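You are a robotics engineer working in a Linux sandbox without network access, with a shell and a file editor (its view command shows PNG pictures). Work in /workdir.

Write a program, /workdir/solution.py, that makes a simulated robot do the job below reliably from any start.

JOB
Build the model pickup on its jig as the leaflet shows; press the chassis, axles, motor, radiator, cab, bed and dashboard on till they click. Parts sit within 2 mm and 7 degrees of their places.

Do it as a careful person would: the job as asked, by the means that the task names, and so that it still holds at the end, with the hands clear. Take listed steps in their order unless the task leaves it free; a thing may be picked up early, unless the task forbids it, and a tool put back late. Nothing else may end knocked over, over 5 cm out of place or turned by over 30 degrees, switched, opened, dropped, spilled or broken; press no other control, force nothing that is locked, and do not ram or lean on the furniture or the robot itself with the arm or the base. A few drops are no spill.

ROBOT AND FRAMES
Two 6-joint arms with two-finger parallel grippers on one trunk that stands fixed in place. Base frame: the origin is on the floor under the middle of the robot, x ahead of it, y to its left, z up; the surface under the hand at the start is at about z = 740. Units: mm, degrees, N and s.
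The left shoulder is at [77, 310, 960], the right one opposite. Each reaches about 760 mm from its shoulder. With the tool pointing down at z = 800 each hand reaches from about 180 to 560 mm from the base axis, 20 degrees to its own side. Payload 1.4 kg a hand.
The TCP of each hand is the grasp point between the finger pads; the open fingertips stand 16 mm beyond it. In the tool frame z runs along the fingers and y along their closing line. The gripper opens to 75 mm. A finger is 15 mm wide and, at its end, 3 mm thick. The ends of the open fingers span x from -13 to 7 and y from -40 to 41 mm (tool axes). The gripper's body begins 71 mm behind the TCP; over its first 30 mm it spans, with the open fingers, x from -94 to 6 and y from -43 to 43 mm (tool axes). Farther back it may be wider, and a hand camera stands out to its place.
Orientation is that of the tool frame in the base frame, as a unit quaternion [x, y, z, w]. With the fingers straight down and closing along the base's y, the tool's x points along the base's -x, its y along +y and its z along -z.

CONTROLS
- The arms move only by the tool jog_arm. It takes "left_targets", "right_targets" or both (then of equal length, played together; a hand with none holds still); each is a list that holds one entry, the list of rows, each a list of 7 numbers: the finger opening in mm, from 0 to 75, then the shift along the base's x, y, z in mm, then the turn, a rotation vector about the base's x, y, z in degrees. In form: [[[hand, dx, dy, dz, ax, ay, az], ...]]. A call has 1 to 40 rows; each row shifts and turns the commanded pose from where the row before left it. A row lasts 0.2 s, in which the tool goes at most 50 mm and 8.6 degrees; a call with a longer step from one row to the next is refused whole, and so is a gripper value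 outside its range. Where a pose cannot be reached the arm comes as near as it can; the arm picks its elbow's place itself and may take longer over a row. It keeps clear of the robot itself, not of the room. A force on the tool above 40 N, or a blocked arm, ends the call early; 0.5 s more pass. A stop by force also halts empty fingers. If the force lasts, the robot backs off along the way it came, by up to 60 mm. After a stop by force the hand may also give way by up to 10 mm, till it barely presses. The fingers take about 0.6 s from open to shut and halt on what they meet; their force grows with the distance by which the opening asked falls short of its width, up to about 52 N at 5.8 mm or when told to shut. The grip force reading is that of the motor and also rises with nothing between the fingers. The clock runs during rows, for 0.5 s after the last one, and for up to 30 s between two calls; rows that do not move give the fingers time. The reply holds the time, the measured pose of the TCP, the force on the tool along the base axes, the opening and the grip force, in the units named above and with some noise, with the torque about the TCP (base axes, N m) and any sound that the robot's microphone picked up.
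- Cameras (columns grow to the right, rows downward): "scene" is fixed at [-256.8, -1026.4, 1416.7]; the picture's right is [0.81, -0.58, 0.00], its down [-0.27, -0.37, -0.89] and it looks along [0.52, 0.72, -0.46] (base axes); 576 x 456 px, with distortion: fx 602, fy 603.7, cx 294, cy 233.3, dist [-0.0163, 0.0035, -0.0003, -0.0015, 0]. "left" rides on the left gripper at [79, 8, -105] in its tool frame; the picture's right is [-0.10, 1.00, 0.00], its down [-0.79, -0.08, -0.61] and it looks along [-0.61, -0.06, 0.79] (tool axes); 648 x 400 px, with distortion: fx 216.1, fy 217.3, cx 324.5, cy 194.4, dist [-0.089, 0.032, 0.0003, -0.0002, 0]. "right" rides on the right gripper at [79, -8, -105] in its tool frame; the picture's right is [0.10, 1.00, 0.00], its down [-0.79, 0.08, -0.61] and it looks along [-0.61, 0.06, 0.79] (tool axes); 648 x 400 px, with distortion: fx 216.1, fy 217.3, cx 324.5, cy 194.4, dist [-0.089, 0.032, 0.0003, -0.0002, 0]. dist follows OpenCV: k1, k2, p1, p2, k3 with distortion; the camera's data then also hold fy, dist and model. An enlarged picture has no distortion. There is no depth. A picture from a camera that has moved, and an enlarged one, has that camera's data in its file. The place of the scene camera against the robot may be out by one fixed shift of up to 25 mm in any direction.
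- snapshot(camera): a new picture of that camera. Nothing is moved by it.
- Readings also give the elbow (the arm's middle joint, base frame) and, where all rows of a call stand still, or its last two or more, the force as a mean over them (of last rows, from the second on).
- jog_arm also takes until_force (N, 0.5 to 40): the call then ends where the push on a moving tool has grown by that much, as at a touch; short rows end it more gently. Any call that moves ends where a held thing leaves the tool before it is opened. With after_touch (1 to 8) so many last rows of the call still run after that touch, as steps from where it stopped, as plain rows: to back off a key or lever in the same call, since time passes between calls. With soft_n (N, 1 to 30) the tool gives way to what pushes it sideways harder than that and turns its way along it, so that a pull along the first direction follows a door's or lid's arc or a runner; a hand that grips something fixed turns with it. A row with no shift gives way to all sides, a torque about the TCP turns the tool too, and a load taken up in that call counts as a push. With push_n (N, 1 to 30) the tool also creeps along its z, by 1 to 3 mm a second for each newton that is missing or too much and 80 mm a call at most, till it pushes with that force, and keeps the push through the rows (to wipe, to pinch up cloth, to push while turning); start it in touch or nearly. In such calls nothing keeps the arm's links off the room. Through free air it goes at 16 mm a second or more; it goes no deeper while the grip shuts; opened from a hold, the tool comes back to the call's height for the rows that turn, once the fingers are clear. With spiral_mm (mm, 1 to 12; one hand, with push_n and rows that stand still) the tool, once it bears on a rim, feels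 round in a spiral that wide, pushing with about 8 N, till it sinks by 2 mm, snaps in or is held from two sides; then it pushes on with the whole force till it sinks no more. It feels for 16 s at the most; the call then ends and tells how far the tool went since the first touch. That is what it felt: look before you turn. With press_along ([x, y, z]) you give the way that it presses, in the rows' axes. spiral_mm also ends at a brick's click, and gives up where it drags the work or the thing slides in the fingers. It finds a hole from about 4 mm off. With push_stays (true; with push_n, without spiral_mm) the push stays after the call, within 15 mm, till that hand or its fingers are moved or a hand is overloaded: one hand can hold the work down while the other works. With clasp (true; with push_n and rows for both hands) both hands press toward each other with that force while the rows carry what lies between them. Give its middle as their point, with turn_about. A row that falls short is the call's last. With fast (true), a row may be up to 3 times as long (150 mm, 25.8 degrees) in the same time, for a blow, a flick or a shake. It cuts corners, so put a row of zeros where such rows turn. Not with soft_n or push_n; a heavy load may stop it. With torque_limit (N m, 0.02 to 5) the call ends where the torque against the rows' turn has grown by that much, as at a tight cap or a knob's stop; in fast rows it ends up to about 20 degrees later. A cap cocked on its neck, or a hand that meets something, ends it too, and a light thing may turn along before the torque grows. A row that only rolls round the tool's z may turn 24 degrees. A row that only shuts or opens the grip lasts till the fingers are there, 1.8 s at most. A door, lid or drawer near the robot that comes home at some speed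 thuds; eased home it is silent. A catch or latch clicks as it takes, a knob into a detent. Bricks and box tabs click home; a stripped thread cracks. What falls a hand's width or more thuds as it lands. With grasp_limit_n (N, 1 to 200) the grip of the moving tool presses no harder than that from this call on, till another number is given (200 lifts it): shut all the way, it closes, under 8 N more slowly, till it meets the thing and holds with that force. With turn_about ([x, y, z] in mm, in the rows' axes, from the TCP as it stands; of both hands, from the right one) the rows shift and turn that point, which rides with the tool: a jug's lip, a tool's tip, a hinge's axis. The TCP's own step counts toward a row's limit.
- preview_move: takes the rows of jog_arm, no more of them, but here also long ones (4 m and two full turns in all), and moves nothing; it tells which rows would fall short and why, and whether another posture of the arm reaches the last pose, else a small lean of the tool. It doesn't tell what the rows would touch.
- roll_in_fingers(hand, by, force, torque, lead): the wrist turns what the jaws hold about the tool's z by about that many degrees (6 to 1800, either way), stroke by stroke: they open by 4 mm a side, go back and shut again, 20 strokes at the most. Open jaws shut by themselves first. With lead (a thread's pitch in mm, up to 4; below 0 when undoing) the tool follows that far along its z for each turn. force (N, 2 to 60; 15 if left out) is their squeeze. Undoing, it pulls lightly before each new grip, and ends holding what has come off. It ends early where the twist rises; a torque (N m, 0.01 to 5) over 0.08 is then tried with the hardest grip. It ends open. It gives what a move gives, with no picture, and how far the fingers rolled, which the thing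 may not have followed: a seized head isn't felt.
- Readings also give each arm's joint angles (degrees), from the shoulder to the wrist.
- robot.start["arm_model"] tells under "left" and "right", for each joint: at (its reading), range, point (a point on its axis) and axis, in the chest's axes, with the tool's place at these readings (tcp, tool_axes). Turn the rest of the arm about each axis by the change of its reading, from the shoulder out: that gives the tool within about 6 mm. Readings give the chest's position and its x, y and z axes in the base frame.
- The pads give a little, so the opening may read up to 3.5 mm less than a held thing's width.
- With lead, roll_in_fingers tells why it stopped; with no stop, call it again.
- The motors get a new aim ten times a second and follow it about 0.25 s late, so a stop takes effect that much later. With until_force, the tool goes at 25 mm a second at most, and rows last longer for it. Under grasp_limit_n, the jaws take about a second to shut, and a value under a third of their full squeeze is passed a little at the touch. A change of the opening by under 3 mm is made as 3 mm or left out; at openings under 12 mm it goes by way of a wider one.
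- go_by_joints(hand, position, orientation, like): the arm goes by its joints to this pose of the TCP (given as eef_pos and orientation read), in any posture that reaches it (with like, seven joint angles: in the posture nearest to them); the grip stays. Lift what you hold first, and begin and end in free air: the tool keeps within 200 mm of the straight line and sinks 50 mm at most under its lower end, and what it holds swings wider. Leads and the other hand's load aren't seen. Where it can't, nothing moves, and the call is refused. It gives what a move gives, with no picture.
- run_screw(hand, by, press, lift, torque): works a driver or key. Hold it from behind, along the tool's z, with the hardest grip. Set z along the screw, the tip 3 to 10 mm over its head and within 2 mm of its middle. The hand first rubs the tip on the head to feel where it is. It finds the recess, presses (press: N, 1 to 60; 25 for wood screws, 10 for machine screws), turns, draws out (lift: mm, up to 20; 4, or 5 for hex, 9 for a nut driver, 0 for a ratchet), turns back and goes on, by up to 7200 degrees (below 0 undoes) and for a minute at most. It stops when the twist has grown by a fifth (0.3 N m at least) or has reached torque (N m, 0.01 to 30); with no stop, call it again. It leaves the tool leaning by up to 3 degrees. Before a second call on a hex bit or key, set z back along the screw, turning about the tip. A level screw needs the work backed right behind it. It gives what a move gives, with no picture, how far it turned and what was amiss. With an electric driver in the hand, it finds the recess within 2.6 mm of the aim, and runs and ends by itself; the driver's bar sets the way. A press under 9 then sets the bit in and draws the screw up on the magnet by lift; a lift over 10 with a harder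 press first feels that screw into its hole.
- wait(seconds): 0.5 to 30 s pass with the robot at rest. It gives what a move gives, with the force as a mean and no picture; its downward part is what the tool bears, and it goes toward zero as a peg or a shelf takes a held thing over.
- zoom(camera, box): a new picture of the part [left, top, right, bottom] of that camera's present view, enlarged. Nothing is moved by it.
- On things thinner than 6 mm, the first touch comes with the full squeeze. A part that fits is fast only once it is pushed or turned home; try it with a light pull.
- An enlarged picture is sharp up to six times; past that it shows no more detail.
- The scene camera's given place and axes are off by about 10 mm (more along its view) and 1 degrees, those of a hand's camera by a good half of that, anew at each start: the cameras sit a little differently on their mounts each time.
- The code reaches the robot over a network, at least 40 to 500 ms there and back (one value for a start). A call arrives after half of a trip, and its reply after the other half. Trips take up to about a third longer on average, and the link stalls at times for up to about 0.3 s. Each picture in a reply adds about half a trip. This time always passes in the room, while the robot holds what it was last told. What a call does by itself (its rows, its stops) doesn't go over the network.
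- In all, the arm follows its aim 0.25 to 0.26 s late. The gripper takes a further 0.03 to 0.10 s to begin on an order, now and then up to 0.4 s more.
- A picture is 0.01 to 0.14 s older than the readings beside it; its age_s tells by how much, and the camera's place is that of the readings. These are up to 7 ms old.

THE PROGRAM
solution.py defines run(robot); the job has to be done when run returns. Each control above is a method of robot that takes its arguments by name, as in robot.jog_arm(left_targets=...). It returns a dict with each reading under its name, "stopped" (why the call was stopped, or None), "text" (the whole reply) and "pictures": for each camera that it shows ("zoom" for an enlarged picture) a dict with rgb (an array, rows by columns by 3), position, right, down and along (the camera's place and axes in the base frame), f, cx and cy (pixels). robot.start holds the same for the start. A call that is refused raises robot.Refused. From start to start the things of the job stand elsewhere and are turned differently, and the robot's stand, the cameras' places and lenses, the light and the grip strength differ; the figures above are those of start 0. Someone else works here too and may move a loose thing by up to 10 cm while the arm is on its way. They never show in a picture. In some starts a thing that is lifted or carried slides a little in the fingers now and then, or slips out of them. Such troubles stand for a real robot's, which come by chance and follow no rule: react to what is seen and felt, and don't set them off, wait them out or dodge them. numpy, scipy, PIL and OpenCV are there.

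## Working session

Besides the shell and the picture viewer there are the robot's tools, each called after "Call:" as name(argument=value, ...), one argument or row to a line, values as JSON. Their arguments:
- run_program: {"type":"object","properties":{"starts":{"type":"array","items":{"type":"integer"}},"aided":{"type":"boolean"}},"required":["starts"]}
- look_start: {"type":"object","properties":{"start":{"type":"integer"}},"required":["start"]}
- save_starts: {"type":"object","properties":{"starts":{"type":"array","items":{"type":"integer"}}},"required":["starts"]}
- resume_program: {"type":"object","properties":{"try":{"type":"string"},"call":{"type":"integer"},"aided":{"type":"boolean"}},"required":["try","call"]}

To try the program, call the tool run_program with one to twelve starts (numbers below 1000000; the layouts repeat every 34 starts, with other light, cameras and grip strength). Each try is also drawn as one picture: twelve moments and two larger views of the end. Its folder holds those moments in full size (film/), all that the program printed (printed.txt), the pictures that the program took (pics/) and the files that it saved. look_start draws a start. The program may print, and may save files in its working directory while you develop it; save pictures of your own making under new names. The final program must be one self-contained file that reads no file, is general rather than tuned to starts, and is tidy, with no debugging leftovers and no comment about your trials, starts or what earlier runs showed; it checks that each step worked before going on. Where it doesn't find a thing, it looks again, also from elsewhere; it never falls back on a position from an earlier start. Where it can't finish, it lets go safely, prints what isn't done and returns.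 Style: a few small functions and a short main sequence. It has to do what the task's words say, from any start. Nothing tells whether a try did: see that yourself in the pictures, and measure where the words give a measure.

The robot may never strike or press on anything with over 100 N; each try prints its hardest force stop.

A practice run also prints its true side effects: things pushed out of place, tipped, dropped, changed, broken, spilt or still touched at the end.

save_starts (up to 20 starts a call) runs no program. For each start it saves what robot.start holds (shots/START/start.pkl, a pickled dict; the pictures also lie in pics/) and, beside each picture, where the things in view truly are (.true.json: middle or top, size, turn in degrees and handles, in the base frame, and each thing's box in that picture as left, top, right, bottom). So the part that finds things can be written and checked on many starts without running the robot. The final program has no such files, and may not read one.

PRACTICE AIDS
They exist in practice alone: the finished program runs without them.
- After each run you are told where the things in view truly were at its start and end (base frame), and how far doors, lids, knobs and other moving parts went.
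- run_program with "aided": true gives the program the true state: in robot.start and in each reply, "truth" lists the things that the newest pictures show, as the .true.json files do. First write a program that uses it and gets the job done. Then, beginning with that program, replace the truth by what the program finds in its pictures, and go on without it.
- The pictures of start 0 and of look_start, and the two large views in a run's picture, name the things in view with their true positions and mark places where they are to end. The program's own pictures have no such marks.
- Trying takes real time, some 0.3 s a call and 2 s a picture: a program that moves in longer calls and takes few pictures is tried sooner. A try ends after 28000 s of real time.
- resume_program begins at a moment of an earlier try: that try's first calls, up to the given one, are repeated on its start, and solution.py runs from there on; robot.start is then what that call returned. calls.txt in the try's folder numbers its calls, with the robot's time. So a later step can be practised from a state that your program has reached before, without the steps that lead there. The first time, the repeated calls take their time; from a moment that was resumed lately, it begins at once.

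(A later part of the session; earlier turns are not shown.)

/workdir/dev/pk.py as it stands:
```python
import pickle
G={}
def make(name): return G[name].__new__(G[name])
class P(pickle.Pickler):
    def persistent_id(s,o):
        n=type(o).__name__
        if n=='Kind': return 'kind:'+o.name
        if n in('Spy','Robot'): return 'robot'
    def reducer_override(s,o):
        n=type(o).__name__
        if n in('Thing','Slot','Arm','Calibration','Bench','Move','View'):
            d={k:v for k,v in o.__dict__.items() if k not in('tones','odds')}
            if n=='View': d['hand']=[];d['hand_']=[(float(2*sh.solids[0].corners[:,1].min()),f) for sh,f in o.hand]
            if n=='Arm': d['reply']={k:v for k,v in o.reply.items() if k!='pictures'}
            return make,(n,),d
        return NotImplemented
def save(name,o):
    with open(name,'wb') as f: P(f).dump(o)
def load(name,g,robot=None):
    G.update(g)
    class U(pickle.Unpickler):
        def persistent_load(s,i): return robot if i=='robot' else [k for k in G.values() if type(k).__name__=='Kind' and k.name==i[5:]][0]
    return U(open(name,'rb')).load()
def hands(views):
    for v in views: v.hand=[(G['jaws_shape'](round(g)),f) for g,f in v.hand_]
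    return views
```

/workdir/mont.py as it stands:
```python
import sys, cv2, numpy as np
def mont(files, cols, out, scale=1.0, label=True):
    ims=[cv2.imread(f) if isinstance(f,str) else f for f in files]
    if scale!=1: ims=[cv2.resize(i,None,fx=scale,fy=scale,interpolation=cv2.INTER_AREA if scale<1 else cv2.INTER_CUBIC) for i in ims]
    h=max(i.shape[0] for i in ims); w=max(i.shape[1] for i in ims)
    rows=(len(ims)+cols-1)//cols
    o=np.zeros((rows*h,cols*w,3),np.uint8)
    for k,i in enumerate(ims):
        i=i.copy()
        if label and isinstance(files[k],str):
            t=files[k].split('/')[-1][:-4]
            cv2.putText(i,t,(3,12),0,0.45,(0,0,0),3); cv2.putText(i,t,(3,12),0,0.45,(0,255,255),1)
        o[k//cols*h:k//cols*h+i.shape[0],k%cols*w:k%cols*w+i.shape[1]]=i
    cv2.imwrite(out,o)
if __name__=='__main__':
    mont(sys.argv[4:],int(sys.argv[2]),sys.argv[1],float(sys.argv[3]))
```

```bash
cd /workdir && cat src/05_arm.py src/07_kinds.py
```

```text
# ---------------------------------------------------------------- the arms

CAMERA_MOUNT = {1: pose((79.1, -7.9, -104.6), turn((-30.57, -27.72, 81.05))),
                -1: pose((79.1, 7.9, -104.6), turn((-28.45, -31.36, 91.71)))}
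OPEN = 75
STIFFNESS, FLEX = 1000 * np.array([80, 80, 80, 10, 10, 10]), 0.22


class Mishap(Exception):
    """Something did not go as planned."""


def turning(axes, levers):
    """The steps, as columns, of points at the ends of levers that turn by a degree about axes."""
    return np.swapaxes(np.concatenate([np.radians(np.cross(axes, levers)), axes + 0 * levers], -1), -1, -2)


class Calibration:
    """Maps an arm's readings to true poses in the world, learnt from the camera's sights of the grid.

    Its values: the shoulder's pose (6), the joints' zeros (6), their give under gravity (6), their
    backlash (6) and the camera's seat on its mount (6). The joints make up for the shift that their
    zeros give the TCP in the home posture.
    """
    USUAL = np.r_[np.zeros(12), 0, 0.05, 0, 0.45, 0.4, 0, -0.13, 0, 0, 0, -0.04, 0, np.zeros(6)]
    DOUBT = np.r_[200, 200, 6, 1, 1, 1, 1, 1, 1, 3, 2, 2, 1e-3, 0.06, 0.06, 0.2, 0.5, 1e-3,
                  0.03, 0.01, 0.01, 0.01, 0.02, 0.02, 5, 5, 5, 0.6, 0.6, 0.6]
    SCATTER = np.diag([0.4, 0.4, 0.25, 0.06, 0.06, 0.07]) ** 2
    HOME = np.array([0, 6, 100, 74, 90, 0])

    def __init__(self, side):
        self.side, self.values, self.sights = side, self.USUAL.copy(), []
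        self.spread, home = np.diag(self.DOUBT ** 2), links(side, self.HOME)
        self.making_up = -self.jacobian(home, home[-1][:3, 3]) * np.c_[[1, 1, 1, 0, 0, 0]]
        self.update_frames()

    def update_frames(self):
        self.base = moved(pose(shoulder(self.side) - (260, 0, MAT_HEIGHT)), self.values[:6]) @ pose(-shoulder(self.side))
        self.zeros, self.backlash = self.values[6:12], self.values[18:24]
        self.shift, self.mount = self.making_up[:3] @ self.zeros, moved(CAMERA_MOUNT[self.side], self.values[24:])

    def jacobian(self, frames, point):
        """The step of a point of the hand for a degree of each joint."""
        axes = np.stack([frame[..., :3, k] * (self.side if k != 1 else 1) for frame, k in zip(frames, (2, 1, 1, 1, 0, 2))], -2)
        return turning(axes, point[..., None, :] - np.stack([frame[..., :3, 3] for frame in frames[:6]], -2))

    def effects(self, q, slack):
        """How the zeros, the give and the backlash turn the joints away from their readings."""
        frames, loads = links(self.side, np.maximum(q, (-np.inf, -np.inf, 25, -np.inf, -np.inf, -np.inf))), 0
        for link, middle, weight in ((1, (0, 0, 132), 12), (2, (-50, 0, 130), 10), (3, (0, 0, 50), 4), (5, (0, 0, 70), 10)):
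            rise = self.jacobian(frames, (frames[link] @ (*middle, 1))[..., :3])[..., 2, :]
            loads = loads - np.degrees(rise) * weight / 1000 * (np.arange(6) <= link)
        zeros = np.eye(6) + np.linalg.solve(self.jacobian(frames, frames[-1][..., :3, 3]) + 1e-6 * np.eye(6), self.making_up)
        return np.concatenate([zeros, np.eye(6) * loads[..., None], np.eye(6) * (slack + 0 * q)[..., None]], -1)

    def tool(self, q, slack):
        return self.base @ links(self.side, q + self.effects(q, slack) @ self.values[6:24])[-1]

    def linear(self, q, effects):
        """Camera poses for the readings, and how they change with the values."""
        frames = [self.base @ frame for frame in links(self.side, q + effects @ self.values[6:24])]
        camera = frames[-1] @ self.mount
        base, seat = np.tile(np.eye(6), (2, len(q), 1, 1))
        base[:, :, 3:] = turning(np.eye(3), camera[:, None, :3, 3] - apply(self.base, shoulder(self.side)))
        seat[:, :3, :3] = seat[:, 3:, 3:] = frames[-1][:, :3, :3]
        return camera, np.concatenate([base, self.jacobian(frames, camera[:, :3, 3]) @ effects, seat], 2)

    def doubt(self, q, slack):
        """Covariance of the camera's pose as told by a reading."""
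        jacobian = self.linear(q[None], self.effects(q, slack)[None])[1][0]
        return jacobian @ self.spread @ jacobian.T + self.SCATTER

    def learn(self, q, slack, camera, spread):
        self.sights.append((q, self.effects(q, slack), camera, np.linalg.inv(spread + self.SCATTER)))
        q, effects, seen, weight = map(np.array, zip(*self.sights))
        for _ in range(3 if len(q) < 20 else 1):
            told, jacobian = self.linear(q, effects)
            error = step_to(told, seen)[..., None]
            surprise = (np.swapaxes(error, 1, 2) @ weight @ error) if len(q) > 8 else 0
            weighted = np.swapaxes(jacobian, 1, 2) @ (weight / np.sqrt(1 + surprise / 20))
            self.spread = np.linalg.inv((weighted @ jacobian).sum(0) + np.diag(self.DOUBT ** -2))
            self.values += self.spread @ ((weighted @ error).sum(0)[:, 0] - (self.values - self.USUAL) / self.DOUBT ** 2)
            self.update_frames()


class Arm:
    """One arm, moved to poses of the world."""

    def __init__(self, robot, name):
        self.robot, self.name, self.side = robot, name, 1 if name == "right" else -1
        self.calibration = Calibration(self.side)
        self.q, self.slack, self.clicks, self.mat = None, np.zeros(6), 0, np.log([90, 80, 120], dtype=np.float32)
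        self.last_sight = np.zeros(6), np.zeros(6)
        self.note(robot.start)
        self.camera_as_told = apply(inv(self.reading), robot.start["pictures"][name]["position"])
        self.aim, self.adrift, self.opening = self.reading, True, OPEN
        self.load, self.load_in_view, self.load_gap = None, None, 0

    def call(self, control, **arguments):
        """Works a control of the robot and takes note of what it heard and read."""
        reply = getattr(self.robot, control)(**arguments)
        self.clicks += sum(line.startswith("heard") and "snap" in line for line in reply["text"].splitlines())
        if self.name + "_eef_pos" in reply:
            self.note(reply)
        return reply

    def note(self, reply):
        self.reading = pose(reply[self.name + "_eef_pos"], Rotation.from_quat(reply[self.name + "_orientation"]).as_matrix())
        q = joints_for(self.side, self.reading)
        if self.q is not None:
            self.slack = np.clip(self.slack + (q - self.q) / 0.14, -1, 1)
        self.q, self.gap, self.reply = q, reply[self.name + "_finger_gap"], reply
        self.force = np.array(reply.get(self.name + "_mean force", reply[self.name + "_ft_force"]))

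    def remainder(self, q):
        """What the calibration left unexplained in the last sight; it holds only near that posture."""
        seen_at, step = self.last_sight
        return step * np.exp(-norm(q - seen_at) ** 2 / 25 ** 2)

    @property
    def tool(self):
        return moved(self.calibration.tool(self.q, self.slack), self.remainder(self.q))

    @property
    def held(self):
        """The load's pose in the tool's frame. It is kept in the camera's, in which it was seen."""
        return self.calibration.mount @ self.load_in_view

    def hold(self, load, held):
        self.load, self.load_in_view, self.load_gap = load, inv(self.calibration.mount) @ held, self.gap

    def release(self):
        """Gives up the load where it is."""
        self.load.pose, self.load = self.tool @ self.held, None

    def rough_joints(self, tools):
        return joints_for(self.side, moved(inv(self.calibration.base) @ tools, -self.calibration.shift)) - self.calibration.zeros

    def joints(self, tools):
        """The joint readings at which the tool has these poses, backlash left aside."""
        q = rough = self.rough_joints(tools)
        for _ in range(3):
            q = q + (rough - self.rough_joints(self.calibration.tool(q, 0))).clip(-4, 4)
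        return q

    def exact_joints(self, tool):
        q = self.joints(moved(tool, -self.remainder(self.rough_joints(tool))))
        way = q - (self.q + self.calibration.backlash * self.slack)
        return q - self.calibration.backlash * np.where(abs(way) > 0.03, np.sign(way), self.slack)

    def margin(self, tools):
        """How far the joints, as read and as they truly stand, are from their stops in these poses."""
        read, true = self.rough_joints(tools), joints_for(self.side, inv(self.calibration.base) @ tools)
        return np.min([joint_margin(read), joint_margin(true), read[..., 2] - STRETCHED - norm(self.calibration.shift)], 0)

    def shapes(self):
        """The hand and its load, each with its pose in the tool's frame."""
        return [(hand_shape(round(max(self.gap, self.opening))), pose())] + ([(self.load.kind.shape, self.held)] if self.load else [])

    def raised(self, q, height, inward):
        """The posture with the hand and its load at least at a height, and drawn toward the shoulder."""
        tool = self.calibration.tool(q, 0)
        way = unit((apply(self.calibration.base, shoulder(self.side)) - tool[:3, 3]) * (1, 1, 0))
        lowest = min(apply(tool @ held, shape.outline)[:, 2].min() for shape, held in self.shapes())
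        step = inward * way + Z * max(0, height - lowest)
        return self.joints(moved(tool, step)) if step.any() else q

    def play(self, aims, **options):
        """Runs through commanded poses of the base frame; tells whether the arm kept up with them."""
        for first in range(0, len(aims), 40):
            path = np.array([self.aim, *aims[first:first + 40]])
            rows = np.c_[np.full(len(path) - 1, self.opening), step_to(path[:-1], path[1:])]
            reply = self.call("jog_arm", **{self.name + "_targets": [rows.round(4).tolist()]}, **options)
            stopped = reply["stopped"] or "short" in reply["text"] or options
            self.aim, self.adrift = (self.reading, True) if stopped else (path[-1], self.adrift)
            if self.load and self.gap < max(self.load_gap - 5, self.load_gap / 2):
                name = self.load.kind.name
                self.release()
                raise Mishap(f"the {name} slipped out of the fingers")
            if stopped:
                return False
        return True

    def anchor(self):
        """After a stop the commanded pose is known only roughly; this sets it anew. Needs free air."""
        if self.adrift:
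            try:
                reply = self.call("go_by_joints", hand=self.name, position=self.aim[:3, 3].tolist(), like=self.reply[self.name + "_joint angles"],
                                  orientation=Rotation.from_matrix(self.aim[:3, :3]).as_quat().tolist())
            except self.robot.Refused:
                return
            self.adrift = bool(reply["stopped"])

    def through(self, postures, rest=1, stride=40, **options):
        """Moves by the joints through the postures, in rows of at most the stride."""
        aims, start = [], joints_for(self.side, self.aim)
        for goal in postures:
            count = 1
            while True:
                path = links(self.side, np.linspace(start, goal, count + 1))[-1]
                steps = step_to(path[:-1], path[1:])
                need = max(norm(steps[:, :3], axis=1).max() / stride, norm(steps[:, 3:], axis=1).max() / 8.3)
                if need <= 1:
                    break
                count = max(count + 1, int(count * need))
            aims, start = aims + list(path[1:]), goal
        return self.play(aims + aims[-1:] * rest, **options)

    def straight(self, goal, stride=15, **options):
        """Moves in a straight line to a pose."""
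        start = self.tool
        step = step_to(start, goal)
        count = int(norm(step[:3]) / 30) + 1
        between = [self.joints(moved(start, step * k / count)) for k in range(1, count)]
        return self.through(between + [self.exact_joints(goal)], stride=stride, **options)

    @property
    def lead(self):
        """How far the joints' aim is ahead of them, which is what their friction takes."""
        return joints_for(self.side, self.aim) - self.q

    def creep(self, goal, way, across, along):
        """Goes on against the way to a pose nearby; while it misses by more than so much across and along
        the way, it backs up and comes again. Tells whether it got near."""
        run_up = self.joints(moved(goal, 10 * way)) - self.joints(goal)
        for gain, shares in ((1, (0.2, 0)), *[(0.6, (1, 0.6, 0.3, 0))] * 5):
            aim = joints_for(self.side, self.aim) + gain * (self.exact_joints(goal) - self.q)
            self.through([aim + share * run_up for share in shares])
            miss = step_to(self.tool, goal)[:3]
            if norm(miss) > 7 or norm(np.cross(miss, way)) < across and abs(miss @ way) < along:
                break
        return norm(miss) < 4

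    def pushing(self, q, force, point):
        """The aim at which the soft joints, held up in a posture, push with a force at a point."""
        frames = [self.calibration.base @ frame for frame in links(self.side, q)]
        torque = np.degrees(force @ self.calibration.jacobian(frames, point - self.calibration.base[:3, :3] @ self.calibration.shift)[:3])
        return q + np.degrees(torque / STIFFNESS)

    def grip(self, opening):
        self.opening = opening
        self.play([self.aim])

    def look(self):
        """A wide picture. The grid in it corrects the camera's pose and teaches the calibration."""
        for _ in range(3):
            picture = self.call("snapshot", camera=self.name)["pictures"][self.name]
            if norm(apply(self.reading, self.camera_as_told) - picture["position"]) < 0.9:
                break
            self.call("wait", seconds=0.5)
        view = View(picture, self.tool @ self.calibration.mount)
        doubt = np.sqrt(np.diag(self.calibration.doubt(self.q, self.slack)))
        fit = camera_from_grid(view, (2 * doubt[2], 2 * doubt[3:].max()))
        view.hand = [(jaws_shape(round(self.gap)), self.tool)]
        view.mat = self.mat = mat_colour(view.rgb, self.mat)
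        if fit is None:
            return view
        told, view.camera = view.camera, fit[0]
        if doubt[:2].max() > 3.5:
            shift = cells_off(view)
            if shift is None:
                view.camera = told
                return view
            view.camera[:2, 3] -= shift
        elif (abs(step_to(told, view.camera)) > 6 * np.hypot(doubt, np.sqrt(np.diag(fit[1])))).any():
            view.camera = told
            return view
        self.calibration.learn(self.q, self.slack, view.camera, fit[1])
        tool = self.calibration.tool(self.q, self.slack)
        told, scatter = tool @ self.calibration.mount, 4 * Calibration.SCATTER
        view.camera = moved(told, scatter @ np.linalg.solve(scatter + fit[1], step_to(told, view.camera)))
        self.last_sight = self.q, step_to(tool, view.camera @ inv(self.calibration.mount))
        view.sure, view.hand = True, [(jaws_shape(round(self.gap)), self.tool)]
        return view

    def enlarge(self, view, pixels):
        """An enlarged picture that holds some pixels of the wide view that was just taken."""
        pixels = np.clip(pixels, 0, view.size)
        low, high = pixels.min(0), pixels.max(0)
        half = view.size / 2 * np.clip(((high - low) / view.size).max(), 1 / 6, 1)
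        middle = np.clip((low + high) / 2, half, view.size - half)
        box = np.r_[middle - half, middle + half].round().astype(int).tolist()
        close = View(self.call("zoom", camera=self.name, box=box)["pictures"]["zoom"], view.camera)
        close.sure, close.hand, close.mat = view.sure, view.hand, view.mat
        return close


# ---------------------------------------------------------------- kinds of things and how they can lie

ONE_WAY, TWO_WAYS = spin(2, [0]), spin(2, [0, 180])
ROUND = (spin(1, np.arange(0, 360, 15)) @ TWO_WAYS[:, None]).reshape(-1, 4, 4)


@dataclass(eq=False)
class Kind:
    """A kind of thing. The turns leave it as it is; a grip is (closing axis, width, cost, places between the pads)."""
    name: str
    shape: Shape
    count: int = 1
    turns: np.ndarray = field(default_factory=lambda: ONE_WAY)
    grips: tuple = ()

    @cached_property
    def weight_middle(self):
        return np.average(self.shape.middles, 0, [solid.hull.volume for solid in self.shape.solids])

    @cached_property
    def rests(self):
        """Its poses at rest on a flat top, upright first, each with the tilt at which it topples."""
        hull, middle, found = ConvexHull(self.shape.corners), self.weight_middle, []
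        for down in np.r_[[-Z], np.unique(hull.equations[:, :3].round(3), axis=0)]:
            rest = pose(rotation=Rotation.align_vectors([-Z], [down])[0].as_matrix())
            corners = apply(rest, self.shape.outline)
            rest[:3, 3] = -np.r_[apply(rest, middle)[:2], corners[:, 2].min()]
            corners = apply(rest, self.shape.outline)
            foot = cv2.convexHull(corners[corners[:, 2] < 0.25, :2].astype(np.float32))
            found.append((rest, np.degrees(np.arctan2(cv2.pointPolygonTest(foot, (0, 0), True), apply(rest, middle)[2]))))
        rests = found[:1]
        for rest, steadiness in sorted(found[1:], key=lambda item: -item[1]) if self.grips else ():
            if steadiness > 7 and all(((other @ self.turns)[:, 2, :3] @ rest[2, :3]).max() < 0.95 for other, _ in rests):
                rests.append((rest, steadiness))
        return rests


JIG = Kind("jig", jig_shape())
RACK = Kind("rack", rack_shape(), turns=TWO_WAYS)
LEAFLET = Kind("leaflet", leaflet_shape())
CHASSIS = Kind("chassis", chassis_shape(), grips=((Y, 43.6, 0, (0, 0, 6)), (Y, 43.6, 2, (-20, 0, 6), (20, 0, 6))))
AXLE = Kind("axle", axle_shape(), 2, TWO_WAYS, ((X, 11.8, 0, (0, 0, 6)), (X, 11.8, 1, (0, -10, 6), (0, 10, 6))))
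WHEEL = Kind("wheel", wheel_shape(), 4, ROUND, ((X, 46, 0, (0, 0, 0)),))
MOTOR = Kind("motor", motor_shape(), grips=((X, 41.6, 0, (0, 0, 20)), (Y, 43, 5, (0, 0, 17))))
RADIATOR = Kind("radiator", radiator_shape(), grips=((X, 9.1, 0, (0, 0, 30)), (Y, 35.6, 1, (0, 0, 9), (0, 0, 13)),
                                                     (Z, 40.8, 4, (0, 0, 20.4))))
CAB = Kind("cab", cab_shape(), grips=((Y, 60, 0, (0, 0, 18)), (X, 65.8, 2, (0, 0, 20)), (X, 2.7, 3, (-31.5, 0, 21)),
                                      (X, 18.1, 3, (23.9, 0, 21))))
SEAT = Kind("seat", seat_shape(), 2, grips=((turn((0, -5.5, 0)) @ X, 6.8, 0, (-10, 0, 28.5)), (Y, 22.2, 1, (-10, 0, 28.5), (-9, 0, 18)),
                                            (Y, 21.6, 1, (0, 0, 7)), (X, 23.8, 3, (0, 0, 7))))
DASHBOARD = Kind("dashboard", dashboard_shape(), grips=((Y, 57.2, 0, (0, 0, 6)), (X, 17.6, 0.5, (0, -3, 6), (0, -9, 6))))
WINDSHIELD = Kind("windshield", windshield_shape(), 1, TWO_WAYS, ((X, 11.6, 0, (0, 0, 5.3)), (Y, 53.2, 1, (0, 0, 5.3))))
BED = Kind("bed", bed_shape(), grips=((Y, 56, 0, (0, 0, 20)), (Y, 56, 1, (15, 0, 20)), (X, 59.8, 1, (0, 0, 18)),
                                      (X, 2.9, 3, (-28.4, 0, 22))))
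TANK = Kind("tank", tank_shape(), 1, TWO_WAYS, ((Y, 38, 0, (0, 0, 17.5)), (X, 20.6, 1, (0, 0, 17.5))))
ROLL_BAR = Kind("roll bar", roll_bar_shape(), 1, TWO_WAYS, ((Y, 45.4, 0, (0, 0, 27), (0, 0, 17)), (X, 5.4, 2, (0, -15, 37), (0, 15, 37)),
                                                            (X, 13, 2, (0, 0, 5.5))))
BUMPER = Kind("bumper", bumper_shape(), 2, grips=((X, 11.6, 0, (0, 0, 6)), (Y, 66, 1, (0, 0, 6), (4, 0, 6)), (Z, 11.4, 1, (0, 0, 5.7))))
PARTS = [CHASSIS, AXLE, WHEEL, MOTOR, RADIATOR, CAB, SEAT, DASHBOARD, WINDSHIELD, BED, TANK, ROLL_BAR, BUMPER]


@dataclass(eq=False)
class Slot:
    """A part's place on the jig. It slides in along an axis by the depth; at the spot a finger can press it home."""
    jig: object
    kind: Kind
    on_jig: np.ndarray
    spot: tuple
    clicks: bool = False
    axis: np.ndarray = field(default_factory=lambda: Z)
    depth: float = 6
    part: object = None
    clicked: bool = False
    presses: int = 0

    @property
    def place(self):
        return self.jig.pose @ self.on_jig

    @property
    def way(self):
        """The direction in which its part comes off."""
        return self.jig.pose[:3, :3] @ self.axis

    @property
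    def forces(self):
        """The steps by which the push on its part rises. Sideways the jig stands only a light one."""
        return (8, 14, 20, 25, 30, 34) if self.clicks else (8, 14) if self.axis[2] else (1.5, 3, 4.5)


def leaflet_steps(jig):
    """The slots on the jig, in the leaflet's order."""
    chassis = pose((0, 0, 32))
    cab, bed = chassis @ pose((-13, 0, 10)), chassis @ pose((-79, 0, 10))
    return [Slot(jig, *step) for step in (
        (CHASSIS, chassis, (-10, 18, 10), True),
        *((AXLE, chassis @ pose((x, 0, 10)), (0, 0, 9.8), True) for x in (98, -88)),
        *((WHEEL, chassis @ pose((x, 42 * side, 15)), (0, 8.2 * side, 0), False, side * Y, 16) for x in (98, -88) for side in (1, -1)),
        (MOTOR, chassis @ pose((47, 0, 10)), (0, 0, 38), True),
        (RADIATOR, chassis @ pose((81, 0, 10)), (0, 0, 40.8), True),
        (CAB, cab, (0, 0, 9.2), True),
        *((SEAT, cab @ pose((-15, y, 9)), (3, 0, 12.5)) for y in (13.5, -13.5)),
        (DASHBOARD, cab @ pose((24, 0, 28)), (0, 0, 10), True),
        (WINDSHIELD, cab @ pose((24, 0, 38)), (0, 0, 31.1)),
        (BED, bed, (3, 0, 16.2), True),
        (TANK, bed @ pose((-11, 0, 16)), (0, 0, 30.1)),
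        (ROLL_BAR, bed @ pose((18, 0, 16)), (0, 0, 45.9)),
        *((BUMPER, chassis @ spin(2, yaw) @ pose((117, 0, 10)), (0, 0, 11.4)) for yaw in (0, 180)))]
```

```bash
cd /workdir && cat src/08_bench.py src/10_survey.py src/11_planning.py
```

```text
# ---------------------------------------------------------------- the bench and the room on it

@dataclass(eq=False)
class Thing:
    kind: Kind
    pose: np.ndarray
    quality: float = 0.0
    built_in: bool = False

    @property
    def loose(self):
        return self.kind in PARTS and not self.built_in

    @property
    def samples(self):
        """Some points all over it."""
        return apply(self.pose, self.kind.shape.cloud[::len(self.kind.shape.cloud) // 30])

    @property
    def middle(self):
        return apply(self.pose, self.kind.shape.middle)

    @property
    def evidence(self):
        """How much of the pictures it explains; parts stand upright more often than not."""
        eyes = apply(inv(self.pose), self.middle + 500 * (spin(2, [0, 120, 240]) @ spin(1, 30))[:, :3, 2])
        length = np.mean([self.kind.shape.seen_edges(eye)[:, 3].sum() for eye in eyes])
        return (self.quality - 0.4 + 0.04 * (self.pose[2, 2] > 0.9)) * length ** 0.6

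    @property
    def footprint(self):
        return cv2.convexHull(apply(self.pose, self.kind.shape.outline)[:, :2].astype(np.float32))[:, 0]

    @property
    def heights(self):
        return np.percentile(apply(self.pose, self.kind.shape.outline)[:, 2], (0, 100))


def ground(points):
    """Height of the mat or the table under points."""
    on_mat = (abs(points[..., 0] - MAT_DEPTH / 2) < MAT_DEPTH / 2 + 3) & (abs(points[..., 1]) < MAT_HALF_WIDTH + 3)
    return np.where(on_mat, 0.0, -MAT_THICKNESS)


def room_in(shape, frame, points, reach):
    """How near the points come to a shape, up to the reach."""
    local = apply(inv(frame), points)
    near = ((local > shape.corners.min(0) - reach) & (local < shape.corners.max(0) + reach)).all(1)
    return shape.depth(local[near], reach).min(initial=reach)


def room_below(corners, frames):
    points = apply(frames, corners)
    return (points[..., 2] - ground(points)).min(-1)


def arm_balls(arm, q):
    """Middles of balls of 55 mm that cover the forearm."""
    frames = links(arm.side, q)
    elbow, wrist = (apply(arm.calibration.base, frames[k][..., :3, 3]) for k in (2, 3))
    return np.stack([wrist + share * (elbow - wrist) for share in (0, 0.25, 0.5)], -2)


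def room_at_trunk(arm, tools):
    """How near the hand comes to the shelf on which the arms stand."""
    points = apply(inv(arm.calibration.base) @ tools, np.r_[hand_shape(50).outline, hand_shape(50).edges[::25, :3]])
    return np.minimum(np.maximum(points[..., 0] - 162, points[..., 2] - 858), points[..., 0] - 130).min(-1)


def room_from(things, spots):
    """How far spots lie outside of the things' footprints."""
    footprints = [thing.footprint for thing in things]
    return np.array([min((-cv2.pointPolygonTest(footprint, tuple(spot), True) for footprint in footprints), default=99)
                     for spot in spots[:, :2].tolist()])


def parked(arm):
    """The tool's pose, in the base frame, when the arm is out of the way."""
    return tool_down((250, -430 * arm.side, 1000))


class Bench:
    """What stands on the table, and the arms' ways over it."""
    LIFTS = (-99, 0), (50, 0), (80, 0), (115, 0), (150, 0), (50, 40), (115, 50), (150, 100), (200, 150)

    def __init__(self, arms):
        self.arms = arms
        self.things, self.clutter, self.failed_moves, self.truck_lost = [], np.zeros((0, 3)), [], False

    def all_of(self, kind):
        return [thing for thing in self.things if thing.kind is kind]

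    @property
    def truck(self):
        """The jig and the parts on it."""
        return self.all_of(JIG) + [thing for thing in self.things if thing.built_in]

    def move_truck(self, frame):
        change = frame @ inv(self.truck[0].pose)
        for thing in self.truck:
            thing.pose = change @ thing.pose

    def missing(self, kinds):
        counts = {kind: kind.count - len(self.all_of(kind)) for kind in kinds}
        return {kind: count for kind, count in counts.items() if count > 0}

    def around(self, *but):
        return [(thing.kind.shape, thing.pose) for thing in self.things if thing not in but]

    def points(self, *but):
        return np.vstack([self.clutter, *(apply(frame, shape.cloud) for shape, frame in self.around(*but))])

    def room_on_way(self, arm, postures, points, shapes):
        """The least room of the arm and of the shapes at its tool in these postures."""
        tools, least = arm.calibration.tool(postures, 0), 15.0
        for tool, balls in zip(tools, arm_balls(arm, postures)):
            for shape, held in shapes:
                high = points[points[:, 2] > apply(tool @ held, shape.outline)[:, 2].min() - least]
                least = min(least, room_in(shape, tool @ held, high, least), room_below(shape.outline, tool @ held))
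            high = points[points[:, 2] > balls[:, 2].min() - 70]
            least = min(least, norm(high[:, None] - balls, axis=2).min(initial=np.inf) - 55)
        return min(least, room_at_trunk(arm, tools).min())

    def way_to(self, arm, tool):
        """The postures on the lowest way that leaves room; a long one leads over anything that may have been moved."""
        points, start, goal, ways = self.points(arm.load), arm.q, arm.exact_joints(tool), []
        needed = self.room_on_way(arm, np.array([start, goal]), points, arm.shapes()) - 1
        for height, inward in self.LIFTS[int(norm(step_to(arm.tool, tool)[:2]) > 60):]:
            stops = [start, *(arm.raised(q, height, inward) for q in (start, goal)), goal]
            postures = np.vstack([np.linspace(a, b, int(abs(b - a).max() / 2.5) + 2) for a, b in zip(stops, stops[1:])])
            if joint_margin(postures).min() > min(0, joint_margin(start) - 1):
                ways.append((self.room_on_way(arm, postures, points, arm.shapes()), stops))
                if ways[-1][0] >= needed:
                    break
        room, stops = max(ways, key=lambda way: way[0], default=(-np.inf, None))
        if room < min(needed - 1, 2):
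            raise Mishap("the arm has no free way")
        return [q for last, q in zip(stops, stops[1:]) if abs(q - last).max() > 0.01] or [goal]

    def travel(self, arm, tool, alone=False):
        """Moves an arm through free air to a pose, with the other one out of the way."""
        for other in self.arms:
            if other is not arm and not alone:
                self.park(other)
        if not any(arm.through(self.way_to(arm, tool), rest=2, stride=stride) for stride in (30 if arm.load else 40, 15)):
            raise Mishap("the arm was held up on its way")
        arm.anchor()

    def park(self, arm):
        if norm(arm.reading[:3, 3] - parked(arm)[:3, 3]) > 50:
            self.travel(arm, arm.calibration.base @ parked(arm), alone=True)

    def vantages(self, arm, spots, distance):
        """Reachable tool poses in which the camera looks at one of the spots past the fingers."""
        angles = np.array(list(itertools.product(range(-165, 180, 15), range(-45, 60, 15), (-30, 0, 30))))
        tools = tool_down((0, 0, 0), *angles.T)
        cameras = tools @ arm.calibration.mount
        places = np.array(spots)[:, None] - apply(cameras, [distance * unit(np.array([0, -0.45, 1]))])[:, 0]
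        tools = pose(places, tools[:, :3, :3]).reshape(-1, 4, 4)
        tools = tools[(arm.margin(tools) > 5) & ((inv(arm.calibration.base) @ tools @ arm.calibration.mount)[:, 0, 3] > 175)]
        return tools[(room_at_trunk(arm, tools) > 15) & (room_below(hand_shape(OPEN).outline, tools) > 50)]

    def go_and_look(self, arm, tools, spots, views, around=()):
        """Takes a picture from the one of the poses that adds most to what the views show of the spots."""
        cameras = tools @ arm.calibration.mount
        worth, ways = worth_of_sight(cameras, spots)
        for view in views:
            known, known_ways = worth_of_sight(view.camera[None], spots)
            worth *= 1 - 0.95 * np.minimum(known, 1) * np.exp(5 * ((ways * known_ways).sum(-1) - 1))
        worth = worth.mean(1) * (1 - abs(arm.rough_joints(tools) - arm.q).max(1, initial=0) / 600)
        points, shapes, checked = self.points(), [*arm.shapes(), (hand_shape(OPEN), pose())], set()
        while worth.max(initial=0) > 0:
            k = worth.argmax()
            if k in checked:
                self.travel(arm, tools[k])
                if arm.opening != OPEN:
                    arm.grip(OPEN)
                return arm.look()
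            checked.add(k)
            roomy = self.room_on_way(arm, arm.joints(tools[k:k + 1]), points, shapes) >= 15
            worth[k] *= roomy and min(1, 1.2 * unhidden(spots, cameras[k, :3, 3], around).mean())
        return None


def worth_of_sight(cameras, spots):
    """How well cameras see spots (steeply, from near by, and clear of the hand), and from which directions."""
    local, ways = apply(inv(cameras), spots), unit(cameras[:, None, :3, 3] - spots)
    x, y = np.moveaxis(local[..., :2] / np.maximum(local[..., 2:], 1), -1, 0)
    free = (abs(x) < 1.4) & (y > -0.85) & (y < np.where(abs(x) > 0.9, 0.8, -0.05))
    return free * np.clip((ways[..., 2] - 0.4) / 0.35, 0, 1) * 300 / np.maximum(norm(local, axis=-1), 250), ways


# ---------------------------------------------------------------- taking stock

FIRST_LOOKS = [((310, 200, 970), 0, -5, 0), ((330, 330, 940), 50, -5, 0), ((300, 120, 930), -50, -5, 15),
               ((380, 200, 920), 0, 15, -20), ((350, 80, 900), 100, 0, 0)]
BENCH_LOW, BENCH_HIGH = np.array([-50, -460]), np.array([430, 440])


def get_bearings(bench):
    """From high up, lets each arm learn from the mat's grid where it is, and finds the leaflet, which stands
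    in the arms' way. Gives the pictures."""
    views = []
    for arm in bench.arms:
        arm.through([joints_for(arm.side, parked(arm))])
        arm.anchor()
    for shift in ((0, 0, 0), (-30, 40, 20), (10, -40, 30)):
        for arm in bench.arms:
            for place, yaw, lean, sideways in FIRST_LOOKS:
                tool = tool_down(np.add(place, shift) * (1, -arm.side, 1), yaw * arm.side, lean, sideways * arm.side)
                arm.through([joints_for(arm.side, tool)])
                views += [view for view in [arm.look()] if view.sure]
            arm.through([joints_for(arm.side, parked(arm))])
        if all(len(arm.calibration.sights) > 2 for arm in bench.arms):
            bench.things = find_things(Space(views, (100, -350), (450, 350)), views, {LEAFLET: 1}, [])
            if bench.things:
                return views
    raise Mishap("the mat and the leaflet are not to be seen")


def look_over(bench, low, high, looks, views):
    """Adds so many pictures of a part of the bench with each arm that it concerns, each with two enlargements."""
    spots = np.array([(x, y, 10.0) for x in np.linspace(low[0] + 50, high[0] - 50, 5) for y in np.linspace(low[1] + 60, high[1] - 60, 9)])
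    spots, views = spots[room_from(bench.all_of(LEAFLET), spots) > 0], list(views)
    for arm in bench.arms:
        own = spots[spots[:, 1] * arm.side < 50]
        tools = bench.vantages(arm, own[::len(own) // 12 + 1], 270) if len(own) else ()
        for _ in range(looks if len(tools) else 0):
            view = bench.go_and_look(arm, tools[room_below(hand_shape(OPEN).outline, tools) > 90], own, views)
            if view and view.sure:
                views += [view, *(arm.enlarge(view, view.size * [(left, 0), (left + 0.5, 0.5)]) for left in (0, 0.5))]
    return views


def take_stock(bench, views=()):
    """Looks over the whole bench and finds anew all things that are not yet built in."""
    views = look_over(bench, BENCH_LOW, BENCH_HIGH, 7, views)
    space = Space(views, BENCH_LOW, BENCH_HIGH)
    bench.things = [thing for thing in bench.things if not thing.loose]
    for kinds in ([JIG, RACK], PARTS):
        bench.things += find_things(space, views, bench.missing(kinds), bench.things)
    bench.clutter = space.clutter(bench.things)


def look_around(bench, place):
    """Looks for missing parts about the place where one of them was last."""
    low, high = np.maximum(place[:2] - 180, BENCH_LOW).round(), np.minimum(place[:2] + 180, BENCH_HIGH).round()
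    views = look_over(bench, low, high, 4, ())
    space = Space(views, low, high)
    found = find_things(space, views, bench.missing(PARTS), bench.things)
    bench.things += found
    bench.clutter = bench.clutter[room_from(found, bench.clutter) > 12]


# ---------------------------------------------------------------- planning grips

STAND_OFF, REGRIP_COST = 35, 12


def pad_area(shape, tool, width):
    """The smaller of the two areas in which the pads bear on a shape."""
    x, y, z = apply(inv(tool), shape.skin[:, :3]).T
    under = (z < 16) & (z > -13) & (x < 6) & (x > -7 + 0.86 * (z - 16))
    return min(shape.skin[under & (abs(side * y - width / 2) < 0.8), 6].sum() for side in (1, -1))


@lru_cache(None)
def grips_of(kind):
    """All ways to hold a kind of part: the tool's poses in its frame, the widths and the costs."""
    found = []
    for axis, width, cost, *places in kind.grips:
        frame, hand = pose(rotation=Rotation.align_vectors([axis], [Y])[0].as_matrix()), hand_shape(round(width + 2))
        for place, angle, flip in itertools.product(places, range(0, 360, 10), TWO_WAYS):
            for depth in (17.5, 15, 12.5, 8, 3):
                tool = pose(place) @ frame @ spin(1, angle) @ flip @ pose((1, 0, -depth))
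                if room_in(hand, tool, kind.shape.cloud, 1) < 0.3:
                    break
                area = pad_area(kind.shape, tool, width)
                found += [(tool, width, cost + 100 / area)] if area >= 20 else []
    return tuple(map(np.array, zip(*found)))


def eased(tools):
    """Leaning tool poses turned toward the upright about their closing line: a part may be let go a little tipped."""
    lean = np.degrees(np.arctan2(-tools[..., 2, 0], -tools[..., 2, 2]))
    return tools @ spin(1, np.where(abs(lean) > 25, 10 * np.sign(lean), 0))


class Stage:
    """Poses in which a part may be taken or left, and what each grip of each arm costs there."""

    def __init__(self, bench, kind, points, frames, way=Z, care=1, tipped=False):
        self.arms, self.shape, self.points, self.frames, self.way = bench.arms, kind.shape, points, frames, way
        grips, self.widths, _ = grips_of(kind)
        self.tools, self.grips = (eased if tipped else np.array)(frames[:, None] @ grips), grips
        self.costs, self.openings = np.full((len(frames), len(self.arms), len(grips)), np.inf), {}
        where, which = np.nonzero(self.tools[..., 2, 2] < -0.3)
        clear = room_below(hand_shape(40).outline, self.tools[where, which]) > 1.2
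        where, which = where[clear], which[clear]
        tools = self.tools[where, which]
        lean = np.degrees(np.arccos(-tools[:, 2, 2].clip(-1, 1)))
        for k, arm in enumerate(self.arms):
            margin = np.min([arm.margin(near) for near in self.near(tools)], 0)
            cost = 5 * np.exp(-margin.clip(0) / 5) + care * ((lean / 35) ** 2 + (lean / 45) ** 4)
            self.costs[where, k, which] = np.where(margin > 2, cost, np.inf)

    def near(self, tools):
        """The tool's poses at the part, drawn back empty, and lifted with it."""
        return tools, tools @ pose(-STAND_OFF * Z), moved(tools, STAND_OFF * self.way * (1 if self.way[2] > 0.5 else 0.7))

    def check(self, where, arm, which):
        """Adds the cost of a lack of room, and finds the opening that leaves most; tells whether that was news."""
        if (where, arm, which) in self.openings:
            return False
        tool, width, part = self.tools[where, which], self.widths[which], inv(self.grips[which])
        at, back, lifted = self.near(tool)
        points = self.points[((self.points - apply(tool, (0, 0, -60))) ** 2).sum(1) < 170 ** 2]
        room = min(*(room_in(hand_shape(round(width)), frame, points, 6) for frame in (at, (at + lifted) / 2, lifted)),
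                   room_in(self.shape, lifted @ part, points, 6), room_at_trunk(self.arms[arm], np.array([at, back, lifted])).min() - 1.5)
        opened, points = (-np.inf, 0), np.r_[points, apply(tool @ part, self.shape.cloud)]
        for opening in sorted({min(OPEN, round(width + 2 * slack)) for slack in (7, 4, 2.5, 1.5)}, reverse=True):
            hand = hand_shape(opening)
            if room > 0.5 and opened[0] < min(room, (opening - width) / 2):
                opened = max(opened, (min(room, *(room_in(hand, frame, points, 6) for frame in (at, (at + back) / 2, back))), opening))
        room = min(opened[0], room_below(hand_shape(max(opened[1], round(width))).outline, tool) + 1.5)
        self.costs[where, arm, which] += 8 * np.exp(-room / 1.5) if room > 0.5 else np.inf
        self.openings[where, arm, which] = opened[1]
        return True

    def check_all(self):
        for entry in np.argwhere(np.isfinite(self.costs)):
            self.check(*entry)


@dataclass
class Move:
    """A part is taken in one pose and left in another; the openings are those of the fingers there."""
    part: Thing
    arm: Arm
    grip: np.ndarray
    width: float
    source: np.ndarray
    target: np.ndarray
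    openings: tuple
    last: bool


def cheapest_route(grip_costs, start, goal, leave=None, take=None):
    """The cost of the cheapest route, and its stops as (stage, pose, arm, grip)."""
    arrival = goal.costs.min(0) + grip_costs
    values, stations = [arrival], []
    for _ in range(3 if leave else 0):
        stations.append((take.costs + values[-1]).min((1, 2)) + REGRIP_COST)
        values.append(np.minimum(arrival, (leave.costs + stations[-1][:, None, None]).min(0) + grip_costs))
    totals = start.costs + values.pop()
    where, *how = np.unravel_index(totals.argmin(), totals.shape)
    route = [(start, where, *how)]
    while stations:
        onward, after = leave.costs[:, how[0], how[1]] + stations.pop(), values.pop()
        if onward.min() >= goal.costs[:, how[0], how[1]].min():
            break
        where = onward.argmin()
        route.append((leave, where, *how))
        how = np.unravel_index((take.costs[where] + after).argmin(), after.shape)
        route.append((take, where, *how))
    return totals.min(), route + [(goal, goal.costs[:, how[0], how[1]].argmin(), *how)]


def checked_route(grip_costs, *stages):
    while True:
        cost, route = cheapest_route(grip_costs, *stages)
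        if cost == np.inf or not any([stage.check(*entry) for stage, *entry in route]):
            return cost, route


def free_spots(bench, part, count=7):
    """Roomy spots on the mat within easy reach, away from the jig."""
    spots = np.array([(x, y, 0.0) for x in range(30, 331, 15) for y in range(-330, 331, 15)])
    room = cKDTree(bench.points(part)[:, :2]).query(spots[:, :2])[0] - part.kind.shape.radius
    ahead = apply(inv(bench.arms[0].calibration.base), spots)[:, 0]
    worth = np.minimum(room, 60) - 0.1 * abs(ahead - 370) - 100 * (room < 12) - (90 - room_from(bench.all_of(JIG), spots)).clip(0) / 2
    found = []
    while len(found) < count and worth.max() > -70:
        found.append(spots[worth.argmax()])
        worth[norm(spots - found[-1], axis=1) < 100] = -100
    return np.array(found).reshape(-1, 3)


def resting_poses(bench, part):
    rests = np.array([rest for k, (rest, steadiness) in enumerate(part.kind.rests) if k == 0 or steadiness > 15])
    return (spin(2, np.arange(0, 360, 30), free_spots(bench, part)[:, None])[:, :, None] @ rests).reshape(-1, 4, 4)


def grip_costs_now(bench, kind):
    """What each grip costs each arm; those like one that failed cost more."""
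    grips, _, costs = grips_of(kind)
    costs = np.tile(costs, (len(bench.arms), 1))
    for move in bench.failed_moves:
        if move.part.kind is kind:
            apart = np.min([norm(step_to(alike @ move.grip, grips), axis=1) for alike in kind.turns], 0) / 25
            costs += np.outer([6 if arm is move.arm else 2 for arm in bench.arms], np.exp(-apart ** 2))
    return costs


def plan(bench, part, targets, way=Z, without=()):
    """The first move on the cheapest route of a part to one of the targets, by way of the mat if need be."""
    kind, points = part.kind, bench.points(part, *without)
    (grips, widths, _), grip_costs = grips_of(kind), grip_costs_now(bench, kind)
    start, goal = Stage(bench, kind, points, part.pose @ kind.turns), Stage(bench, kind, points, targets, way, care=2)
    cost, route = checked_route(grip_costs, start, goal)
    if cost > REGRIP_COST + 5:
        start.check_all(), goal.check_all()
        frames = resting_poses(bench, part)
        cost, route = checked_route(grip_costs, start, goal, Stage(bench, kind, points, frames, tipped=True), Stage(bench, kind, points, frames))
    if cost == np.inf:
        return None
    (_, first, arm, which), (stage, second, _, _) = route[:2]
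    return Move(part, bench.arms[arm], grips[which], widths[which], start.frames[first], stage.tools[second, which] @ inv(grips[which]),
                (start.openings[first, arm, which], stage.openings[second, arm, which]), stage is goal)


def plan_press(bench, slot):
    """An arm, and the pose in which its shut fingertips touch the part in a slot."""
    yaw, lean = np.array(list(itertools.product(range(-165, 181, 15), range(-30, 41, 10)))).T
    tools, hand, points = tool_down((0, 0, 0), yaw, lean), hand_shape(0), bench.points()
    tips = apply(tools, hand.corners[hand.corners[:, 2] > 15])
    reach = ((tips - tips.mean(1, keepdims=True)) @ slot.way).min(1, keepdims=True)
    tools = moved(tools, apply(slot.place, slot.spot) - tips.mean(1) - reach * slot.way)
    margins = np.array([np.minimum(arm.margin(tools), arm.margin(moved(tools, 25 * slot.way))) for arm in bench.arms])
    costs = np.where(margins > 2, 5 * np.exp(-margins.clip(0) / 5) + (lean / 20) ** 2, np.inf)
    for k in np.flatnonzero(np.isfinite(costs).any(0)):
        room = min(room_in(hand, moved(tools[k], height * slot.way), points, 5) for height in (5, 15, 25))
        costs[:, k] += 8 * np.exp(-room / 1.5) if room > 1 else np.inf
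    if costs.min() == np.inf:
        raise Mishap("no finger gets at it")
    arm, k = np.unravel_index(costs.argmin(), costs.shape)
    return bench.arms[arm], tools[k]
```

```bash
cd /workdir && cat dev/h.py && python mont.py /tmp/m.jpg 3 0.8 runs/031_start11/o/04[345]_peek_0.jpg runs/031_start11/o/05[345]_peek_0.jpg
```

```text
import sys,time,json,traceback,os
sys.path.insert(0,'/workdir/dev')
import pk
np.set_printoptions(precision=1,suppress=True,linewidth=250)
ARG=json.load(open('/workdir/dev/arg.json'))
def LOG(*a):
    with open('log.txt','a') as f: print(*a,file=f)
def odd(r): return [l for l in r['text'].splitlines() if not l.startswith(('left_','right_','clock','chest','left joints','right joints','stops so far'))]
class Spy:
    def __init__(s,robot): s.r=robot;s.start=robot.start;s.Refused=robot.Refused;s.n=0;s.clock=0
    def __getattr__(s,k):
        f=getattr(s.r,k)
        def g(*a,**kw):
            s.n+=1
            try: r=f(*a,**kw)
            except s.Refused as e: LOG('  !! refused',s.n,k,str(e)[:200]);raise
            s.clock=r.get('clock',s.clock)
            o=[l for l in odd(r) if k not in('snapshot','zoom') or 'heard' in l]
            if o and o!=['heard: snap']: LOG('  !!',s.n,k,sys._getframe(4).f_code.co_name,' | '.join(o)[:330])
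            return r
        return g
def overlay(view,things,gamma=0.75,col=(0,255,0)):
    im=(255*(view.rgb[...,::-1]/255)**gamma).astype(np.uint8).copy()
    for k,(shape,frame) in enumerate(things):
        e=shape.seen_edges(apply(inv(frame),view.camera[:3,3]));P=apply(frame,e[:,:3])
        ok=in_sight(view,P,[t for j,t in enumerate(things) if j!=k]);T=e[:,4:7]@frame[:3,:3].T*e[:,3:4]*0.22
        for a,b in zip(view.pixels(P-T)[ok],view.pixels(P+T)[ok]):
            cv2.line(im,tuple((a*16).round().astype(int).tolist()),tuple((b*16).round().astype(int).tolist()),col,1,cv2.LINE_AA,4)
    return np.ascontiguousarray(im[::-1,::-1])
SHOTS=[0]
def show(tag,views,things,text='',keep=None):
    os.makedirs('o',exist_ok=True);name='%03d_%s'%(SHOTS[0],tag.replace(' ','_'));SHOTS[0]+=1
    for k,view in enumerate(views):
        im=overlay(view,things)
        for c,w in(((0,0,0),3),((0,255,255),1)): cv2.putText(im,name+' '+text,(3,14),0,.5,c,w)
        cv2.imwrite('o/%s_%d.jpg'%(name,k),im)
    pk.save('o/'+name+'.pkl',(views,[f for _,f in things],keep));return SHOTS[0]-1
def kind_of(shape): return ([k for k in [JIG,RACK,LEAFLET]+PARTS if k.shape is shape]+[JIG])[0]
def describe(T): return '%d/%d'%(round(np.degrees(np.arctan2(-T[1,0],-T[0,0]))),round(np.degrees(np.arccos(-T[2,2].clip(-1,1)))))
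def wrap(name,owner=None):
    def deco(f):
        old=getattr(owner,name) if owner else globals()[name]
        def new(*a,**k): return f(old,*a,**k)
        setattr(owner,name,new) if owner else globals().__setitem__(name,new)
    return deco
LAST={}
def caller(skip=('new','_','fit_here','fit_truck','<genexpr>','<listcomp>')):
    f=sys._getframe(1)
    while f.f_code.co_name in skip: f=f.f_back
    return f.f_code.co_name
@wrap('fit')
def _(old,shape,guess,views,spread,around=()):
    r=old(shape,guess,views,spread,around);who=caller()
    if who=='see_load' and spread[:3,:3].trace()>30 and not r[2]>LAST['q']+.06: return r
    LAST['q']=r[2]
    if who!='examine':
        d=step_to(guess@pose(shape.middle),r[0]@pose(shape.middle));t='q%.2f %s'%(r[2],d.round(1))+(' at slot %s'%step_to(LAST['slot'].place,r[0]@LAST['slot'].on_jig)[:2] if who=='see_truck' else '')
        n=show(who+'_'+kind_of(shape).name,views,[(shape,r[0])],t,(guess,spread,[(kind_of(s),f) for s,f in around]));LOG('    fit',n,who,t,'' if views[0].sure else 'UNSURE')
    return r
@wrap('look_closely')
def _(old,*a): LAST['close']=old(*a);return LAST['close']
@wrap('look_over')
def _(old,*a): LAST['over']=old(*a);return LAST['over']
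@wrap('inspect')
def _(old,bench,part,*a):
    was=part.pose;t=time.time();r=old(bench,part,*a);V=LAST['close']
    n=show('inspect_'+part.kind.name,V[len(V)//2:],[(part.kind.shape,part.pose)],'q%.2f'%part.quality,(V,bench.things,bench.things.index(part),was))
    LOG('  inspect',n,part.kind.name,r,'q%.2f'%part.quality,part.middle,'up%.2f'%part.pose[2,2],step_to(was,part.pose).round(1),'%d views %.0fs'%(len(V)//2,time.time()-t),'' if all(v.sure for v in V) else 'UNSURE');return r
def stock(old,bench,*a):
    t=time.time();was=list(bench.things);old(bench,*a);SHOTS[0]+=1;pk.save('stock%03d.pkl'%SHOTS[0],(LAST['over'],bench,was))
    LOG('  stock',SHOTS[0],old.__name__,'%.0fs'%(time.time()-t),'missing',[k.name for k in bench.missing(PARTS)],'clutter',len(bench.clutter),'; '.join('%s q%d (%d,%d)%s'%(t.kind.name,100*t.quality,*t.middle[:2],'' if t.pose[2,2]>.99 else ' up%.2f'%t.pose[2,2]) for t in bench.things if t not in was))
wrap('take_stock')(stock);wrap('look_around')(stock)
@wrap('plan')
def _(old,bench,part,*a):
    t=time.time();m=old(bench,part,*a)
    LOG('  plan',part.kind.name,'NONE' if m is None else '%s w%.1f o%s %s>%s %s m%.0f,%.0f'%(m.arm.name,m.width,[round(o-m.width) for o in m.openings],describe(m.source@m.grip),describe(m.target@m.grip),'last' if m.last else 'regrip %s'%m.target[:2,3],m.arm.margin(m.source@m.grip),m.arm.margin(m.target@m.grip)),'%.1fs'%(time.time()-t));return m
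@wrap('creep',Arm)
def _(old,a,goal,way,*tol):
    n=a.robot.n;r=old(a,goal,way,*tol);LOG('    creep',caller(),a.robot.n-n,step_to(goal,a.tool)[:3],r);return r
@wrap('aim',Push)
def _(old,p,depth,force=0,**k):
    old(p,depth,force,**k);LAST.setdefault('push',[]).append('F%d:%.1f/%.0f%s(%.1f,%.1f)'%(force,p.sunk,p.arm.force@p.slot.way,'*'*p.slot.clicked,*np.delete(step_to(p.start,p.arm.tool)[:3],abs(p.slot.way).argmax())))
    if ARG.get('peek') and p.arm.load: peek(p.arm,p.slot)
def peek(a,slot):
    v=a.look();b=LAST['b'];L=a.load;L.pose=a.tool@a.held;c=a.enlarge(v,v.pixels(apply(slot.place,40*np.array([X,Y,-X,-Y]))))
    n=show('peek',[c],[(L.kind.shape,L.pose)]+[(t.kind.shape,t.pose) for t in b.truck],str(step_to(slot.place,L.pose)[:3]));LOG('      peek',n,step_to(slot.place,L.pose)[:3],'lead',a.lead.round(2))
@wrap('ease',Push)
def _(old,p): old(p);LOG('    push',caller(),p.arm.robot.n,' '.join(LAST.pop('push')))
@wrap('pick')
def _(old,b,m): old(b,m);LOG('    picked',m.arm.robot.n,'gap',m.arm.gap,'held',step_to(pose(),m.arm.held@m.grip))
@wrap('advance')
def _(old,b,slot):
    LAST['slot']=slot;LAST['b']=b;a=b.arms[0];pk.save('s%04d.pkl'%a.robot.n,(b,LAST['slots'],a.robot.n,SHOTS[0]))
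    try: return old(b,slot)
    except Mishap as e: LOG('  MISHAP',a.robot.n,e,[f.name for f in traceback.extract_tb(e.__traceback__) if f.name not in('_','new')][1:]);raise
@wrap('fill')
def _(old,b,slot):
    a=b.arms[0];k=LAST['slots'].index(slot)
    if k>ARG.get('last',99): raise Mishap('dev stop')
    if not slot.clicked: LOG('STEP',k,slot.kind.name,'call',a.robot.n,'clock %.0f real %.0f'%(a.robot.clock,time.time()-LAST['t']))
    return old(b,slot)
@wrap('leaflet_steps')
def _(old,jig): LAST['slots']=old(jig);LOG('jig',jig.pose[:3,3],turn_of(jig.pose));return LAST['slots']
@wrap('run')
def _(old,robot):
    robot=Spy(robot);LAST['t']=time.time()
    if not ARG.get('state'): old(robot)
    else:
        b,slots,robot.n,SHOTS[0]=pk.load('/workdir/runs/'+ARG['state'],globals(),robot);LAST['slots']=slots
        exec(ARG.get('do',''),globals(),dict(b=b,slots=slots))
        try: print(all(fill(b,s) for s in slots if not s.part or s is [t for t in slots if t.part][-1]) and ARG.get('final') and [fill(b,s) for s in slots])
        except Mishap as e: print(e)
    LOG('END call',robot.n,'clock %.0f real %.0f'%(robot.clock,time.time()-LAST['t']))
```

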